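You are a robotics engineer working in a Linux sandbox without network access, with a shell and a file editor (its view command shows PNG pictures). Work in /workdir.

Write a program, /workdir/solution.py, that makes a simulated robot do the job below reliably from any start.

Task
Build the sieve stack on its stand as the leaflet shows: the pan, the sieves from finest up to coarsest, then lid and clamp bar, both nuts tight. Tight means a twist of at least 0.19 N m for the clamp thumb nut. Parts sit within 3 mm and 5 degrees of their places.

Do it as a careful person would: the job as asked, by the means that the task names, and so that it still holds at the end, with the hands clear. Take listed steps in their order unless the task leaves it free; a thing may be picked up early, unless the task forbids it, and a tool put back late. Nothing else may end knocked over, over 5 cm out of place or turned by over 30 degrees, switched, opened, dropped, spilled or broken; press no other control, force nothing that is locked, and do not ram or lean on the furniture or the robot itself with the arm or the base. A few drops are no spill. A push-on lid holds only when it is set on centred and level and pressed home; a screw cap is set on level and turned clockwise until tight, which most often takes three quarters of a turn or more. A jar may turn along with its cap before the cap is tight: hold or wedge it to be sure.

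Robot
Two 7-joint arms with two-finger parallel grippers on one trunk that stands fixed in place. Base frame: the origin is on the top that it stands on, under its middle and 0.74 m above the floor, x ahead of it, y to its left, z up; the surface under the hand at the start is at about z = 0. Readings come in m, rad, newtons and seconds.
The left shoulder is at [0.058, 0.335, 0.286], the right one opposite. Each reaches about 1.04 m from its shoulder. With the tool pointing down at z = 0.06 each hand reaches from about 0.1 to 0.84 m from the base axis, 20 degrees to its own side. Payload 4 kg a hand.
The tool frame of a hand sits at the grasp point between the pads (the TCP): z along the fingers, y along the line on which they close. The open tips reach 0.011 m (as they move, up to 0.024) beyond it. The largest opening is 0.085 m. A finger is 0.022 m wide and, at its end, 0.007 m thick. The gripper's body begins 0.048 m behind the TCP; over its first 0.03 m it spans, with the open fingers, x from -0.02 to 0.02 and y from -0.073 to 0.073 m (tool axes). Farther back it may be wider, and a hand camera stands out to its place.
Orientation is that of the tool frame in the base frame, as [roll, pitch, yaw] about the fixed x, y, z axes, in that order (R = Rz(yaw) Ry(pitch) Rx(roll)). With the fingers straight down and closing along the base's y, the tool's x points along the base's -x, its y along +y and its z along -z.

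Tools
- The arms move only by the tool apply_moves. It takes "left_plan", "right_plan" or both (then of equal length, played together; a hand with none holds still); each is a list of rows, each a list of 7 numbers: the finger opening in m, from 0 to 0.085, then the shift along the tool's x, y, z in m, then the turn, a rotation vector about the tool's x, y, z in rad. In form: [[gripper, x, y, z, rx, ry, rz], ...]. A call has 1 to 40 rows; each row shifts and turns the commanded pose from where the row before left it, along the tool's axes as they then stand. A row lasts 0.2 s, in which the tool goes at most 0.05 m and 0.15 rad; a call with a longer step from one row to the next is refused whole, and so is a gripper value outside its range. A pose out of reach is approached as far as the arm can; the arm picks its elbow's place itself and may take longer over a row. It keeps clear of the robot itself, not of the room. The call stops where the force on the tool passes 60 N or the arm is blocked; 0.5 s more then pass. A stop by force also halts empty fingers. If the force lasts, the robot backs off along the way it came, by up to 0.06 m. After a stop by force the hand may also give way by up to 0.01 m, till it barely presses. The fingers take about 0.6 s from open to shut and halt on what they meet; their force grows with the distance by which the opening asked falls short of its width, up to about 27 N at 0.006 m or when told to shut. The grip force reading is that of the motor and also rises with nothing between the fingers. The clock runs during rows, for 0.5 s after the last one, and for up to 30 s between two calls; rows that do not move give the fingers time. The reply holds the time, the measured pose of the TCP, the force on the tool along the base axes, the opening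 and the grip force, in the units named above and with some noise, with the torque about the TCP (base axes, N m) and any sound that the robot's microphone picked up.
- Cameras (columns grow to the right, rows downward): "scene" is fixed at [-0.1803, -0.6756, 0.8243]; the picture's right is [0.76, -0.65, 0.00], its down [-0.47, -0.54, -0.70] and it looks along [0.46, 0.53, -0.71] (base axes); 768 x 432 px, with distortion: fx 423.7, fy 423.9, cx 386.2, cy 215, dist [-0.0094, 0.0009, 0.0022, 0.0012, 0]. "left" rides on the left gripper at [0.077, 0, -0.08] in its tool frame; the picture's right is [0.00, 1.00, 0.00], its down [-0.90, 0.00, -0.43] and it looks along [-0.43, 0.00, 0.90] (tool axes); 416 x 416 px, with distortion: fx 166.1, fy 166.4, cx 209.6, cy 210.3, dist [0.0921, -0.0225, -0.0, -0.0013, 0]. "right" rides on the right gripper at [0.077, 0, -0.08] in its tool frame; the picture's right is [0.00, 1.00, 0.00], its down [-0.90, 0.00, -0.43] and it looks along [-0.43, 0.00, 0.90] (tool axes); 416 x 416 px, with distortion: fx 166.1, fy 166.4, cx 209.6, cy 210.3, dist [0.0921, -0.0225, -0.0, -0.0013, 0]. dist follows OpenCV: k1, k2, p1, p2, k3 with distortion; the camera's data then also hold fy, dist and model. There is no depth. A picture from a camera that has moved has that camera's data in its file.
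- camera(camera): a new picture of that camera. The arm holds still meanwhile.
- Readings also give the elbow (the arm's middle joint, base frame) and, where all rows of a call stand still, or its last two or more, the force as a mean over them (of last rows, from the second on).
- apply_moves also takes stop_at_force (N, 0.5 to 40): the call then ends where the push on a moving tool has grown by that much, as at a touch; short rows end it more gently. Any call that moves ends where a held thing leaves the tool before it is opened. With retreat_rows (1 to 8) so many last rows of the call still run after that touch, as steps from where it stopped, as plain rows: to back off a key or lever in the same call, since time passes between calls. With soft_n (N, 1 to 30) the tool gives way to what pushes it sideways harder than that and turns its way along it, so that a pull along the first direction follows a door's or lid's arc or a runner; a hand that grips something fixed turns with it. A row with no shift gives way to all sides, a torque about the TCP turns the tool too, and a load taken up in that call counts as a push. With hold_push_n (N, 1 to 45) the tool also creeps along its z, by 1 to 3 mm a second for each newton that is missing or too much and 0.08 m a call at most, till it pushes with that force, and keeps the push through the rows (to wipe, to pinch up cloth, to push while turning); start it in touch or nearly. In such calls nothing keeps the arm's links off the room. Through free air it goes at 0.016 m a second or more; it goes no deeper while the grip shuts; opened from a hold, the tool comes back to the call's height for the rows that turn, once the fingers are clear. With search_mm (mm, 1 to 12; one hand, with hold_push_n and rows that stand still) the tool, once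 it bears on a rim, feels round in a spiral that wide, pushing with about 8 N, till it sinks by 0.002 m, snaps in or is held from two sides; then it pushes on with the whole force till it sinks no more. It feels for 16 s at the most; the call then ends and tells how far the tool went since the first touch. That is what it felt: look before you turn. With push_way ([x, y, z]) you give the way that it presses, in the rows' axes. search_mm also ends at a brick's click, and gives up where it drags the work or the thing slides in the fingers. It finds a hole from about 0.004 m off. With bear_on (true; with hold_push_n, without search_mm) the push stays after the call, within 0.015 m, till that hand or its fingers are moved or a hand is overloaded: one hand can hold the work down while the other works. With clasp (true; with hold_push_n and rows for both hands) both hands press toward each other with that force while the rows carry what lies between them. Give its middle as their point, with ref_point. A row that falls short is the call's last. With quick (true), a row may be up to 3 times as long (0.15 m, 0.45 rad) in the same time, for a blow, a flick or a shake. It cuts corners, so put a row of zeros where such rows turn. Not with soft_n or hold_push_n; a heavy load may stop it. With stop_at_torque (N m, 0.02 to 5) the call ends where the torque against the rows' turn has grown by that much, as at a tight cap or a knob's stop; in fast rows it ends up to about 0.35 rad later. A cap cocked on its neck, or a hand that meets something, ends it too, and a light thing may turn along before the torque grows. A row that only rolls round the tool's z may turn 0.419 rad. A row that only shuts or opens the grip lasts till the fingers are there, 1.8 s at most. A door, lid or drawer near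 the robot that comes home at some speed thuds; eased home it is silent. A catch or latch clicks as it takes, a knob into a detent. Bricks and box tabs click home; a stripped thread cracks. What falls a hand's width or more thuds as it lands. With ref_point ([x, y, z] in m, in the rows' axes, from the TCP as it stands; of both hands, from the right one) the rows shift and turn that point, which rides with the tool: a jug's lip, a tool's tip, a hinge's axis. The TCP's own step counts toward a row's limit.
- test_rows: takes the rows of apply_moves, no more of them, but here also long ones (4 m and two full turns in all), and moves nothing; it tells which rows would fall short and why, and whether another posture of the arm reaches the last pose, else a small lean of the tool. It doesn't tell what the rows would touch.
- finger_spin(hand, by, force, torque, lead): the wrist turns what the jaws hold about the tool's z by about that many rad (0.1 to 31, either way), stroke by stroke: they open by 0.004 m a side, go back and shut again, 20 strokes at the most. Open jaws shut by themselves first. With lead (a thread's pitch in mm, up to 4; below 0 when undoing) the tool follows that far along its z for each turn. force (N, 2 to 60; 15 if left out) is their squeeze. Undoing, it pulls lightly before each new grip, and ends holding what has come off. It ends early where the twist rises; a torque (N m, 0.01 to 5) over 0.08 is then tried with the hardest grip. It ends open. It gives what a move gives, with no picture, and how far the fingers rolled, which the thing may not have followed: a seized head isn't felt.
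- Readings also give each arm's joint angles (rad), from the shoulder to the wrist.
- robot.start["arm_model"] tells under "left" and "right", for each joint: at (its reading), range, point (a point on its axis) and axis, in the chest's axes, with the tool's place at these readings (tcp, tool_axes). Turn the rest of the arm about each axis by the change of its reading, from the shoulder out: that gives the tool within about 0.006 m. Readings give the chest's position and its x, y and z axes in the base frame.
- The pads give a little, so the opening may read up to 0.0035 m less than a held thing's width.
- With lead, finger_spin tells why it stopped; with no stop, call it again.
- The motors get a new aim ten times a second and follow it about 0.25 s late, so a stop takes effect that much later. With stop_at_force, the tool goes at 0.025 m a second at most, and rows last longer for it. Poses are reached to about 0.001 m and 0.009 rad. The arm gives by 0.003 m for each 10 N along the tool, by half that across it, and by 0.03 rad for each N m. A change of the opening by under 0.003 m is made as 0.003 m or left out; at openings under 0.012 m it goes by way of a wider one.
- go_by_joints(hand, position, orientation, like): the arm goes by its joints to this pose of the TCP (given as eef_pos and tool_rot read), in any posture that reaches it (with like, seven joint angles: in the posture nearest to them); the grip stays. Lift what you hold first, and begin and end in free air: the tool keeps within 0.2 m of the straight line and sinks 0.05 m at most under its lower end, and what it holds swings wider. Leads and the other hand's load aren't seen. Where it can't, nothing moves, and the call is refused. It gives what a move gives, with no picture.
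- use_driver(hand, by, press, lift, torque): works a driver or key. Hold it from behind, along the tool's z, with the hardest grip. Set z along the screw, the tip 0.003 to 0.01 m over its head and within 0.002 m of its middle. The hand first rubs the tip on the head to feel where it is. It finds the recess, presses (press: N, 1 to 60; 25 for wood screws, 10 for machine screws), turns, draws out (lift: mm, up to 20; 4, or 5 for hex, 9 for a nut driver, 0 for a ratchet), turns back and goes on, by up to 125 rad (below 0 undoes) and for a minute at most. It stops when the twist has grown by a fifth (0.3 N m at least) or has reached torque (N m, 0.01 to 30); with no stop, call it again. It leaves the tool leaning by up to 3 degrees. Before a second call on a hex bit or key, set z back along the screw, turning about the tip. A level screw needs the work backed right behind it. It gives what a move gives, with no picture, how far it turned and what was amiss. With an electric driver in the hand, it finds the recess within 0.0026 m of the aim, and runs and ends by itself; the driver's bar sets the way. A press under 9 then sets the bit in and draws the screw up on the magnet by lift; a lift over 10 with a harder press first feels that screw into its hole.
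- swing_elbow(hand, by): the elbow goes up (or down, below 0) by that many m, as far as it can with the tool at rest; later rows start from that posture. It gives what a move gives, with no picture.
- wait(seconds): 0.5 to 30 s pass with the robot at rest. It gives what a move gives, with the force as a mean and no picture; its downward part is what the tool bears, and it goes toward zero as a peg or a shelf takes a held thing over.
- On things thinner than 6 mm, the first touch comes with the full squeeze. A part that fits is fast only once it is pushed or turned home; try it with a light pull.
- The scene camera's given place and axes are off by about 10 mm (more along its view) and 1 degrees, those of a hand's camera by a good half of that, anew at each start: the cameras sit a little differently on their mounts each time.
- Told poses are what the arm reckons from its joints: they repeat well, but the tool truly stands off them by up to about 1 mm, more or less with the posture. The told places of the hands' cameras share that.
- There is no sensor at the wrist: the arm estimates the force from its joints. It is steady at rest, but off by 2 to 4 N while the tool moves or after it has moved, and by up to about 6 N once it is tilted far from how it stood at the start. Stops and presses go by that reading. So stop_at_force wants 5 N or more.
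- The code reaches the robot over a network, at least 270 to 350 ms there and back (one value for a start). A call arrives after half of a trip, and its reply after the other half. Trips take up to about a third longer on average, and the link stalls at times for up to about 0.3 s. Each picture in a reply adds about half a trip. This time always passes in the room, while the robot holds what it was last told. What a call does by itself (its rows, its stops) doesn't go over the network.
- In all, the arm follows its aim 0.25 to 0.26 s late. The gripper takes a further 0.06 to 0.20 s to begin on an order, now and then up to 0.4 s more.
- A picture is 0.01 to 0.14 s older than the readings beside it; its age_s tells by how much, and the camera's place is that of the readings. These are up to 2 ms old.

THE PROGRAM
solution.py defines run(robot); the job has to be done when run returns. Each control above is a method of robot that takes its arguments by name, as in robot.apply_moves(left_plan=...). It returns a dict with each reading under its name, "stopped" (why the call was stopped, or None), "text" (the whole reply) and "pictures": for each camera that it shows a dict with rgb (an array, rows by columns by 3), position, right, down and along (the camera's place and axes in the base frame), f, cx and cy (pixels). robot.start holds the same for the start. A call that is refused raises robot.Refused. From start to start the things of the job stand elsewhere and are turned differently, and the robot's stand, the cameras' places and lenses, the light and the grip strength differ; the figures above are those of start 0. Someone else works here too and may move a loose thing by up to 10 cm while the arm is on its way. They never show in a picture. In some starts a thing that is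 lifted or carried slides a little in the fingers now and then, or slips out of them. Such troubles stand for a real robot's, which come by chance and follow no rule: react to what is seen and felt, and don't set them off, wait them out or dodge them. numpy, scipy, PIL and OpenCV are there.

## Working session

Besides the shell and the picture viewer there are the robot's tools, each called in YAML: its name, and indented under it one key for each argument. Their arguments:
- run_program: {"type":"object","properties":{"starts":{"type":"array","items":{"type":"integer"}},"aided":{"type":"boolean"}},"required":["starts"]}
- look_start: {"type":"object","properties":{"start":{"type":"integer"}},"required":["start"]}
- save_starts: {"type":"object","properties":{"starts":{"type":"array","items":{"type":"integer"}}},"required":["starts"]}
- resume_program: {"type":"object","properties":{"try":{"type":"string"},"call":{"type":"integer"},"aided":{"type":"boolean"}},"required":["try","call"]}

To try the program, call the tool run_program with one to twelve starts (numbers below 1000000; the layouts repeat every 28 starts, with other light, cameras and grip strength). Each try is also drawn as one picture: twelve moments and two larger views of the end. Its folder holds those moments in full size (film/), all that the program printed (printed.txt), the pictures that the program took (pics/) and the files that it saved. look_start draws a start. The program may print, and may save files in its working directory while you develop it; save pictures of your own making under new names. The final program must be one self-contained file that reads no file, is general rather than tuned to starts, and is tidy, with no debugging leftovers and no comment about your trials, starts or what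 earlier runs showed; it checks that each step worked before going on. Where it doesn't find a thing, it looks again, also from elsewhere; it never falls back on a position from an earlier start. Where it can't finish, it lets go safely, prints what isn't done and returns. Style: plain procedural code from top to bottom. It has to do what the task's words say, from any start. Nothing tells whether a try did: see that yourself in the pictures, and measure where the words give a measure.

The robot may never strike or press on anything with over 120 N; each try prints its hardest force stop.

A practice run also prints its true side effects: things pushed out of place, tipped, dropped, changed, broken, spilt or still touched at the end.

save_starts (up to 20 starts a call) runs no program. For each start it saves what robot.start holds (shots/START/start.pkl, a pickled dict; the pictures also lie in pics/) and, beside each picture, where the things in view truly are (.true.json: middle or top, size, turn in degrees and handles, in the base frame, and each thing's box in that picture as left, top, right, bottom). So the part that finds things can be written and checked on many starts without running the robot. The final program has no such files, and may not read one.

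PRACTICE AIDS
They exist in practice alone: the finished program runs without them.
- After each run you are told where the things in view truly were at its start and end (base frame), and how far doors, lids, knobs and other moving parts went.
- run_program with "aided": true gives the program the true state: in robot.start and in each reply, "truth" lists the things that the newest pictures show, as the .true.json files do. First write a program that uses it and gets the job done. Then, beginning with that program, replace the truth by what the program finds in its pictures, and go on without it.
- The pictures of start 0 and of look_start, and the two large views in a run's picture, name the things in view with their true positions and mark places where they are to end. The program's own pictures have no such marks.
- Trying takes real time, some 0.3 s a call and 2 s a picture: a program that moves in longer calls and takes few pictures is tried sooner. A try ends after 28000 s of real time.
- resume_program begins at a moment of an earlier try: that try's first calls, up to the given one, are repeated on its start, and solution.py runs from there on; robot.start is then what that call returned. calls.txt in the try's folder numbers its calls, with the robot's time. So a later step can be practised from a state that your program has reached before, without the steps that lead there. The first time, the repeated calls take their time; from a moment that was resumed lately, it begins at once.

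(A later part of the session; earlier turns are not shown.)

```bash
cd /workdir && cat build.sh && wc -l dev/*.py && cat dev/p1_model.py
```

```text
#!/bin/bash
cd /workdir; cat dev/p1_model.py dev/p2_see.py dev/p3_find.py dev/p4_grasp.py dev/p5_task.py > tmp/clean.py
if [ "$1" = final ]; then cp tmp/clean.py solution.py; else cat tmp/clean.py dev/aid.py $2 > solution.py; fi
python -m pyflakes tmp/clean.py 2>/dev/null; wc -l tmp/clean.py
   76 dev/aid.py
   82 dev/aid0.py
   42 dev/aid1.py
   29 dev/ex2.py
   20 dev/ex3.py
    9 dev/ex4.py
   28 dev/ex5.py
  106 dev/exlib.py
  348 dev/p1_model.py
  145 dev/p2_see.py
  354 dev/p3_find.py
   76 dev/p4_grasp.py
  491 dev/p5_task.py
   32 dev/vis0.py
 1838 total
"""Builds the sieve stack on its stand: pan, sieves from fine to coarse, lid, clamp bar and both nuts."""
import cv2
import numpy as np
from scipy.ndimage import distance_transform_edt, gaussian_filter1d, map_coordinates
from scipy.optimize import least_squares, linear_sum_assignment
from scipy.sparse.csgraph import dijkstra
from scipy.spatial.transform import Rotation

# ------------------------------------------------------------------ the parts (m)

SIEVES = ["purple", "yellow", "blue", "orange", "black", "green", "white", "red"]  # leaflet: finest first
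RINGS = ["pan"] + SIEVES
NUTS = ["first nut", "second nut"]
ORDER = RINGS + ["lid", "bar"] + NUTS

RING_OUT, RING_IN, RING_TOP, RING_STEP = 0.053, 0.050, 0.027, 0.020
PLATE_TOP, SEAT_TOP, SEAT_OUT, SEAT_IN = 0.014, 0.018, 0.058, 0.051
ROD_SPAN, ROD_TOP, THREAD_TOP, THREAD_PITCH = 0.088, 0.234, 0.222, 0.00125
LID_TOP, BAR_TOP, NUT_TOP, NUT_OUT = 0.010, 0.012, 0.016, 0.013
TIGHT = 0.3  # N m, with a reserve over the 0.19 asked for
TALL = 0.27  # height assumed for whatever else stands on the table

# Outline of each kind as a prism: half length, half width, corner radius, height.
OUTLINE = {"ring": (0, 0, RING_OUT, RING_TOP), "lid": (0, 0, RING_OUT, 0.032), "nut": (0, 0, NUT_OUT, NUT_TOP),
           "bar": (0.104, 0.018, 0, BAR_TOP), "stand": (0.105, 0.07, 0, SEAT_TOP)}

# ------------------------------------------------------------------ the robot (m, rad)

HANDS = ("left", "right")
SHOULDER = {"left": np.array([0.06, 0.33, 0.2858]), "right": np.array([0.06, -0.33, 0.2858])}
SIGNS = {"left": np.array([-1, 1, 1, 1, 1, 1, 1.0]), "right": np.array([1, 1, -1, 1, -1, 1, -1.0])}
UPPER_ARM, FOREARM, WRIST_TO_TCP = 0.4208, 0.3143, 0.3095
JOINT_LOW = np.array([-2.85, -2.05, -2.8, 0.3, -2.8, -1.95, -2.65])  # ranges, less a reserve
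JOINT_HIGH = np.array([2.85, 2.05, 2.8, 2.47, 2.8, 1.97, 2.65])
JOINT_COST = np.array([1, 1, 0.6, 0.8, 0.5, 0.6, 0.25])
PARKED = np.array([0, -0.12, 0, 0.95, 0, 1.45, 0])
FINGER_TIP = 0.024
UP = np.array([0, 0, 1.0])

# Spheres (x, y, z, radius) that cover the hand in its tool frame, and the trunk in the base frame.
PALM = np.array([[0, 0, -0.075, 0.03], [0, 0, -0.105, 0.04], [0, 0, -0.14, 0.04], [0, 0, -0.175, 0.045],
                 [0, 0, -0.215, 0.048], [0, 0, -0.26, 0.052], [-0.036, 0, -0.10, 0.025], [0.055, 0, -0.10, 0.02],
                 [0.082, 0, -0.097, 0.025], [0.052, 0.028, -0.152, 0.022], [0.052, -0.028, -0.152, 0.022]])
MAST = np.array([[-0.16 * t, 0, 0.1 + 0.62 * t, 0.028] for t in np.linspace(0, 1, 22)]
                + [[-0.16, 0, 0.77, 0.04], [-0.12, 0, 0.84, 0.09]])
# Prisms: x, y, yaw, half length, half width, corner radius, bottom, top.
TRUNK = [[-0.016, 0, 0, 0.096, 0.033, 0, 0.07, 0.112], [0, 0, 0, 0, 0, 0.046, 0, 0.08]]

# ------------------------------------------------------------------ the map of the table

CELL = 0.0025
GRID = np.stack(np.meshgrid(np.arange(-0.5, 1.3, CELL), np.arange(-1.0, 1.0, CELL)), -1).astype(np.float32)

state = {}   # the robot, its last readings, the camera corrections and the map
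things = {}  # name -> kind, pos (middle of the underside), yaw
rng = np.random.default_rng(1)


# ------------------------------------------------------------------ kinematics

def turn(axis, angle):
    """Rotation matrices about one coordinate axis."""
    i, j = (axis + 1) % 3, (axis + 2) % 3
    rot = np.zeros(np.shape(angle) + (3, 3))
    rot[..., axis, axis] = 1
    rot[..., i, i] = rot[..., j, j] = np.cos(angle)
    rot[..., j, i] = np.sin(angle)
    rot[..., i, j] = -np.sin(angle)
    return rot


def wrap(angle, period=2 * np.pi):
    return (angle + period / 2) % period - period / 2


def norm(vectors):
    return np.sqrt(np.einsum("...i,...i", vectors, vectors))


def yaw_of(axes):
    return np.arctan2(axes[1, 0], axes[0, 0])


def pointing_down(yaw, lean=0.0):
    """Tool axes with the camera's side toward yaw, leaning about the closing line."""
    return turn(2, yaw) @ turn(0, np.pi) @ turn(1, lean)


def forward(hand, joints):
    """Elbow, wrist, TCP and tool axes for joint angles."""
    q = np.moveaxis(joints * SIGNS[hand], -1, 0)
    rot = turn(2, q[0]) @ turn(1, q[1])
    elbow = SHOULDER[hand] + UPPER_ARM * rot[..., 2]
    rot = rot @ turn(2, q[2]) @ turn(1, q[3])
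    wrist = elbow + FOREARM * rot[..., 2]
    rot = rot @ turn(2, q[4]) @ turn(1, q[5]) @ turn(2, q[6] + np.pi)
    return elbow, wrist, wrist + WRIST_TO_TCP * rot[..., 2], rot


def inverse(hand, pos, rot, swivel):
    """Joint angles for tool poses, the elbow swung from upright by swivel; NaN where out of reach."""
    reach = pos - WRIST_TO_TCP * rot[..., 2] - SHOULDER[hand]
    length = norm(reach)[..., None]
    way = reach / length
    above = UP - way[..., 2:] * way
    above /= norm(above)[..., None]
    along = np.minimum((length ** 2 + UPPER_ARM ** 2 - FOREARM ** 2) / (2 * length), UPPER_ARM)
    swivel = np.asarray(swivel)[..., None]
    elbow = along * way + np.sqrt(UPPER_ARM ** 2 - along ** 2) * (np.cos(swivel) * above
                                                                 + np.sin(swivel) * np.cross(above, way))
    ahead = np.where(np.einsum("...i,...i", elbow[..., :2], way[..., :2]) < 0, -1, 1)
    q1 = np.arctan2(ahead * elbow[..., 1], ahead * elbow[..., 0])
    q2 = ahead * np.arccos(elbow[..., 2] / UPPER_ARM)
    frame = turn(2, q1) @ turn(1, q2)
    fore = np.einsum("...ji,...j->...i", frame, reach - elbow)
    q3 = np.arctan2(fore[..., 1], fore[..., 0])
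    q4 = np.arccos(np.clip((length[..., 0] ** 2 - UPPER_ARM ** 2 - FOREARM ** 2) / (2 * UPPER_ARM * FOREARM), -1, 1))
    rest = np.swapaxes(frame @ turn(2, q3) @ turn(1, q4), -1, -2) @ rot
    q5, q6 = np.arctan2(rest[..., 1, 2], rest[..., 0, 2]), np.arccos(np.clip(rest[..., 2, 2], -1, 1))
    joints = np.stack([q1, q2, q3, q4, q5, q6, np.arctan2(-rest[..., 2, 1], rest[..., 2, 0])], -1) * SIGNS[hand]
    joints[((joints < JOINT_LOW) | (joints > JOINT_HIGH)).any(-1)] = np.nan
    return joints


def reading(hand, name):
    return np.array(state["reading"][f"{hand}_{name}"], float)


def read_pose(hand):
    return reading(hand, "eef_pos"), Rotation.from_euler("xyz", reading(hand, "tool_rot")).as_matrix()


def tool_pose(hand):
    """Where the tool is: by the camera's place if it hasn't moved since a picture, else by the readings."""
    return state["pictured"].get(hand) or read_pose(hand)


def posture(hand):
    """The arm's joint angles, trimmed so that the simple arm model gives the measured tool pose."""
    joints = reading(hand, "joint angles")
    pos, rot = tool_pose(hand)
    for _ in range(3):
        _, _, trial_pos, trial_rot = forward(hand, joints + np.vstack([np.zeros(7), 1e-4 * np.eye(7)]))
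        miss = np.hstack([trial_pos - pos, 0.3 * Rotation.from_matrix(trial_rot @ rot.T).as_rotvec()])
        joints = joints - np.linalg.lstsq((miss[1:] - miss[0]).T / 1e-4, miss[0], rcond=0.02)[0]
    return joints


# ------------------------------------------------------------------ free space

def hand_spheres(opening):
    """Spheres over the hand in its tool frame, the two fingertips first."""
    half = opening / 2
    finger = np.array([[0, half + 0.004, FINGER_TIP - 0.011, 0.011], [0, half + 0.008, -0.008, 0.014],
                       [0, 0.7 * half + 0.022, -0.026, 0.018], [0, 0.25 * half + 0.044, -0.05, 0.021],
                       [0, 0.048, -0.076, 0.024]])
    return np.vstack([np.stack([finger, finger * [1, -1, 1, 1]], 1).reshape(-1, 4), PALM])


def load_spheres(kind, offset, axes):
    """Spheres over a held part that lies at offset and axes in the tool frame."""
    if kind == "bar":
        local, radius = np.linspace([-0.09, 0, 0.006], [0.09, 0, 0.006], 9), 0.021
    elif kind == "nut":
        local, radius = np.array([[0, 0, 0.008]]), 0.014
    else:
        local, radius = turn(2, np.arange(12) * np.pi / 6) @ [0.04, 0, 0.0135], 0.017
    return np.c_[offset + local @ axes.T, np.full(len(local), radius)]


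def arm_spheres(hand, joints, in_tool):
    """Centres and radii of spheres over the arm, followed by those given in the tool frame."""
    elbow, wrist, pos, rot = (part[..., None, :] for part in forward(hand, joints))
    links = [SHOULDER[hand] + (elbow - SHOULDER[hand]) * np.linspace(0.25, 1, 7)[:, None],
             elbow + (wrist - elbow) * np.linspace(1 / 6, 1, 6)[:, None],
             pos + np.swapaxes(rot[..., 0, :] @ in_tool[:, :3].T, -1, -2)]
    return np.concatenate(links, -2), np.r_[np.full(13, 0.058), in_tool[:, 3]]


def rod_places():
    stand = things["stand"]
    return [stand["pos"] + turn(2, stand["yaw"]) @ [side * ROD_SPAN, 0, 0] for side in (1, -1)]


def prisms(leave_out=()):
    rows = [[*thing["pos"][:2], thing["yaw"], *OUTLINE[thing["kind"]][:3], 0,
             thing["pos"][2] + OUTLINE[thing["kind"]][3]] for name, thing in things.items() if name not in leave_out]
    if "stand" in things and "rods" not in leave_out:
        rows += [[*rod[:2], 0, 0, 0, 0.005, 0, ROD_TOP] for rod in rod_places()]
    return np.array(rows + TRUNK + [[*SHOULDER[hand][:2], 0, 0, 0, 0.062, 0, 0.35] for hand in HANDS])


def prism_distance(points, rows):
    """Distance from each point to each prism."""
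    x, y, yaw, half_x, half_y, radius, bottom, top = rows.T
    dx, dy, z = points[..., :1] - x, points[..., 1:2] - y, points[..., 2:]
    level = np.hypot(np.maximum(abs(dx * np.cos(yaw) + dy * np.sin(yaw)) - half_x, 0),
                     np.maximum(abs(dy * np.cos(yaw) - dx * np.sin(yaw)) - half_y, 0)) - radius
    height = np.maximum(z - top, bottom - z)
    return np.hypot(np.maximum(level, 0), np.maximum(height, 0)) + np.minimum(np.maximum(level, height), 0)


def map_value(layer, points):
    cells = np.clip(np.rint((points[..., :2] - GRID[0, 0]) / CELL).astype(int), 0, np.array(GRID.shape[1::-1]) - 1)
    return layer[cells[..., 1], cells[..., 0]]


def clearance(hand, joints, in_tool, leave_out=(), low=False):
    """Least gap between the arm and anything else, per posture. With low, the fingertips may be at the table."""
    gaps = np.full(len(joints), -1.0)
    valid = ~np.isnan(joints).any(1)
    centres, radii = arm_spheres(hand, joints[valid], in_tool)
    other = HANDS[hand == "left"]
    others, other_radii = arm_spheres(other, reading(other, "joint angles"), hand_spheres(0.085))
    solid = prism_distance(centres, prisms(leave_out))
    solid[:, :4, -2:] = 1
    gap = solid.min(-1)
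    balls = np.vstack([MAST, np.c_[others, other_radii + 0.03]])
    squared = norm(centres)[..., None] ** 2 - 2 * centres @ balls[:, :3].T + norm(balls[:, :3]) ** 2
    gap = np.minimum(gap, (np.sqrt(abs(squared)) - balls[:, 3]).min(-1))
    gap[:, 13:] = np.minimum(gap[:, 13:], (norm(centres[:, 13:, None] - centres[:, None, :5]) - 0.058).min(-1))
    above = centres[..., 2] - TALL
    beside = map_value(state["to_tall"], centres)
    gap = np.minimum(gap, np.hypot(np.maximum(beside, 0), np.maximum(above, 0)) + np.minimum(np.maximum(beside, above), 0))
    gap[:, 4:] = np.minimum(gap, map_value(state["to_bounds"], centres))[:, 4:]
    gap = np.minimum(gap, centres[..., 2] + (0.03 if low else 0))
    gaps[valid] = (gap - radii).min(-1)
    return gaps


# ------------------------------------------------------------------ moving

def tool_shape(hand):
    spheres = hand_spheres(max(state["opening"][hand], float(reading(hand, "gripper_width"))))
    held = state["held"]
    if held and held["hand"] == hand:
        spheres = np.vstack([spheres, load_spheres(held["kind"], held["offset"], held["axes"])])
    return spheres


def random_postures(hand, count, heights, lean):
    bearing, radius = rng.uniform(-2.7, 2.7, count), rng.uniform(0.15, 0.75, count)
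    pos = np.c_[SHOULDER[hand][:2] + radius[:, None] * np.c_[np.cos(bearing), np.sin(bearing)],
                rng.uniform(*heights, count)]
    rot = pointing_down(rng.uniform(-np.pi, np.pi, count), rng.uniform(*lean, count))
    joints = inverse(hand, pos, rot, rng.normal(0, 0.15, count))
    return joints[~np.isnan(joints).any(1)]


def find_route(hand, goal, margin=0.015):
    """Postures from the present one to goal, with free straight joint moves between them; None if there are none."""
    shape = tool_shape(hand)
    ends = np.array([posture(hand), goal])
    _, _, pos, rot = forward(hand, ends)
    raised = [inverse(hand, pos + height * UP, rot, 0.0) for height in (0.04, 0.08, 0.14, 0.2, 0.26)]
    drawn_in = [ends + share * (np.array([0, -0.15, 0, 1.6, 0, 1.7, 0]) - ends) * [0, 1, 0, 1, 0, 1, 0]
                for share in (0.3, 0.6, 1)]
    for count, spread in ((150, 0), (1200, 0.12), (1200, 0.25), (1200, 0.06)):
        extra = random_postures(hand, count, (0.09, 0.55), (0, 0))
        extra[:, 6] = rng.uniform(ends[:, 6].min() - 0.6, ends[:, 6].max() + 0.6, len(extra)).clip(-2.6, 2.6)
        close_by = (ends + spread * rng.normal(size=(70 * (spread > 0), 2, 7))).reshape(-1, 7).clip(JOINT_LOW, JOINT_HIGH)
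        nodes = np.vstack([ends, *raised, *drawn_in, close_by, extra])
        room = clearance(hand, nodes, shape)
        keep = (room > margin) | (np.arange(len(nodes)) < 2)
        nodes, room = nodes[keep][:260], np.minimum(room[keep][:260], margin) - 0.002
        cost = norm((nodes[:, None] - nodes) * JOINT_COST) + 0.1
        if state["held"]:
            height = forward(hand, nodes)[2][:, 2]
            cost *= 1 + 3 * (height[:, None] + height)
        free = set()
        for _ in range(500):
            total, before = dijkstra(cost, indices=0, return_predecessors=True)
            if np.isinf(total[1]):
                break
            route = [1]
            while route[0]:
                route.insert(0, before[route[0]])
            for a, b in zip(route, route[1:]):
                if (a, b) not in free:
                    line = np.linspace(nodes[a], nodes[b], int(norm((nodes[a] - nodes[b]) * JOINT_COST) / 0.03) + 3)
                    if any(clearance(hand, part, shape).min() < min(room[a], room[b]) for part in (line[1::5], line)):
                        cost[a, b] = cost[b, a] = 0
                        break
                    free.add((a, b))
            else:
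                return nodes[route]
    return None


def command(control, **arguments):
    """Calls one of the robot's controls and keeps its readings. Returns why it stopped early, if it did."""
    try:
        state["reading"] = getattr(state["robot"], control)(**arguments)
    except state["robot"].Refused as refusal:
        raise RuntimeError(f"{control} was refused: {refusal}")
    state["pictured"] = {}
    return state["reading"]["stopped"]


def check_hold(hand):
    held = state["held"]
    if held and held["hand"] == hand and reading(hand, "gripper_width") < 0.4 * held["width"]:
        raise RuntimeError(f"the {held['name']} slipped out of the fingers")


def travel(hand, goal):
    """Brings the arm to the goal posture, around everything that is known."""
    route = find_route(hand, goal)
    if route is None:
        raise RuntimeError(f"no free way for the {hand} arm")
    for start, end in zip(route, route[1:]):
        steps = int(np.ceil(abs((end - start) * [1, 1, 1, 1, 1, 1, 0.4]).max() / 0.6))
        for joints in np.linspace(start, end, steps + 1)[1:]:
            _, _, pos, rot = forward(hand, joints)
            stop = command("go_by_joints", hand=hand, position=pos.tolist(), like=joints.tolist(),
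                           orientation=Rotation.from_matrix(rot).as_euler("xyz").tolist())
            check_hold(hand)
            if stop:
                raise RuntimeError(f"the {hand} arm was stopped: {stop}")


def move(hand, pos, rot=None, step=0.03, **options):
    """Moves the tool on a straight line. Returns why it stopped early, if it did."""
    start_pos, axes = tool_pose(hand)
    spin = np.zeros(3) if rot is None else Rotation.from_matrix(axes.T @ rot).as_rotvec()
    count = min(38, int(max(norm(pos - start_pos) / step, norm(spin) / 0.1)) + 1)
    rows = []
    for _ in range(count):
        rows.append([state["opening"][hand], *((pos - start_pos) @ axes / count).tolist(), *(spin / count).tolist()])
        axes = axes @ Rotation.from_rotvec(spin / count).as_matrix()
    stop = command("apply_moves", **{f"{hand}_plan": rows}, **options)
    check_hold(hand)
    return stop


def rise(hand, height):
    move(hand, tool_pose(hand)[0] + height * UP)


def set_fingers(hand, opening):
    state["opening"][hand] = opening
    command("apply_moves", **{f"{hand}_plan": [[opening, 0, 0, 0, 0, 0, 0]]})
    return float(reading(hand, "gripper_width"))


def park(hand):
    if abs(reading(hand, "joint angles") - PARKED).max() > 0.15:
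        travel(hand, PARKED)
```

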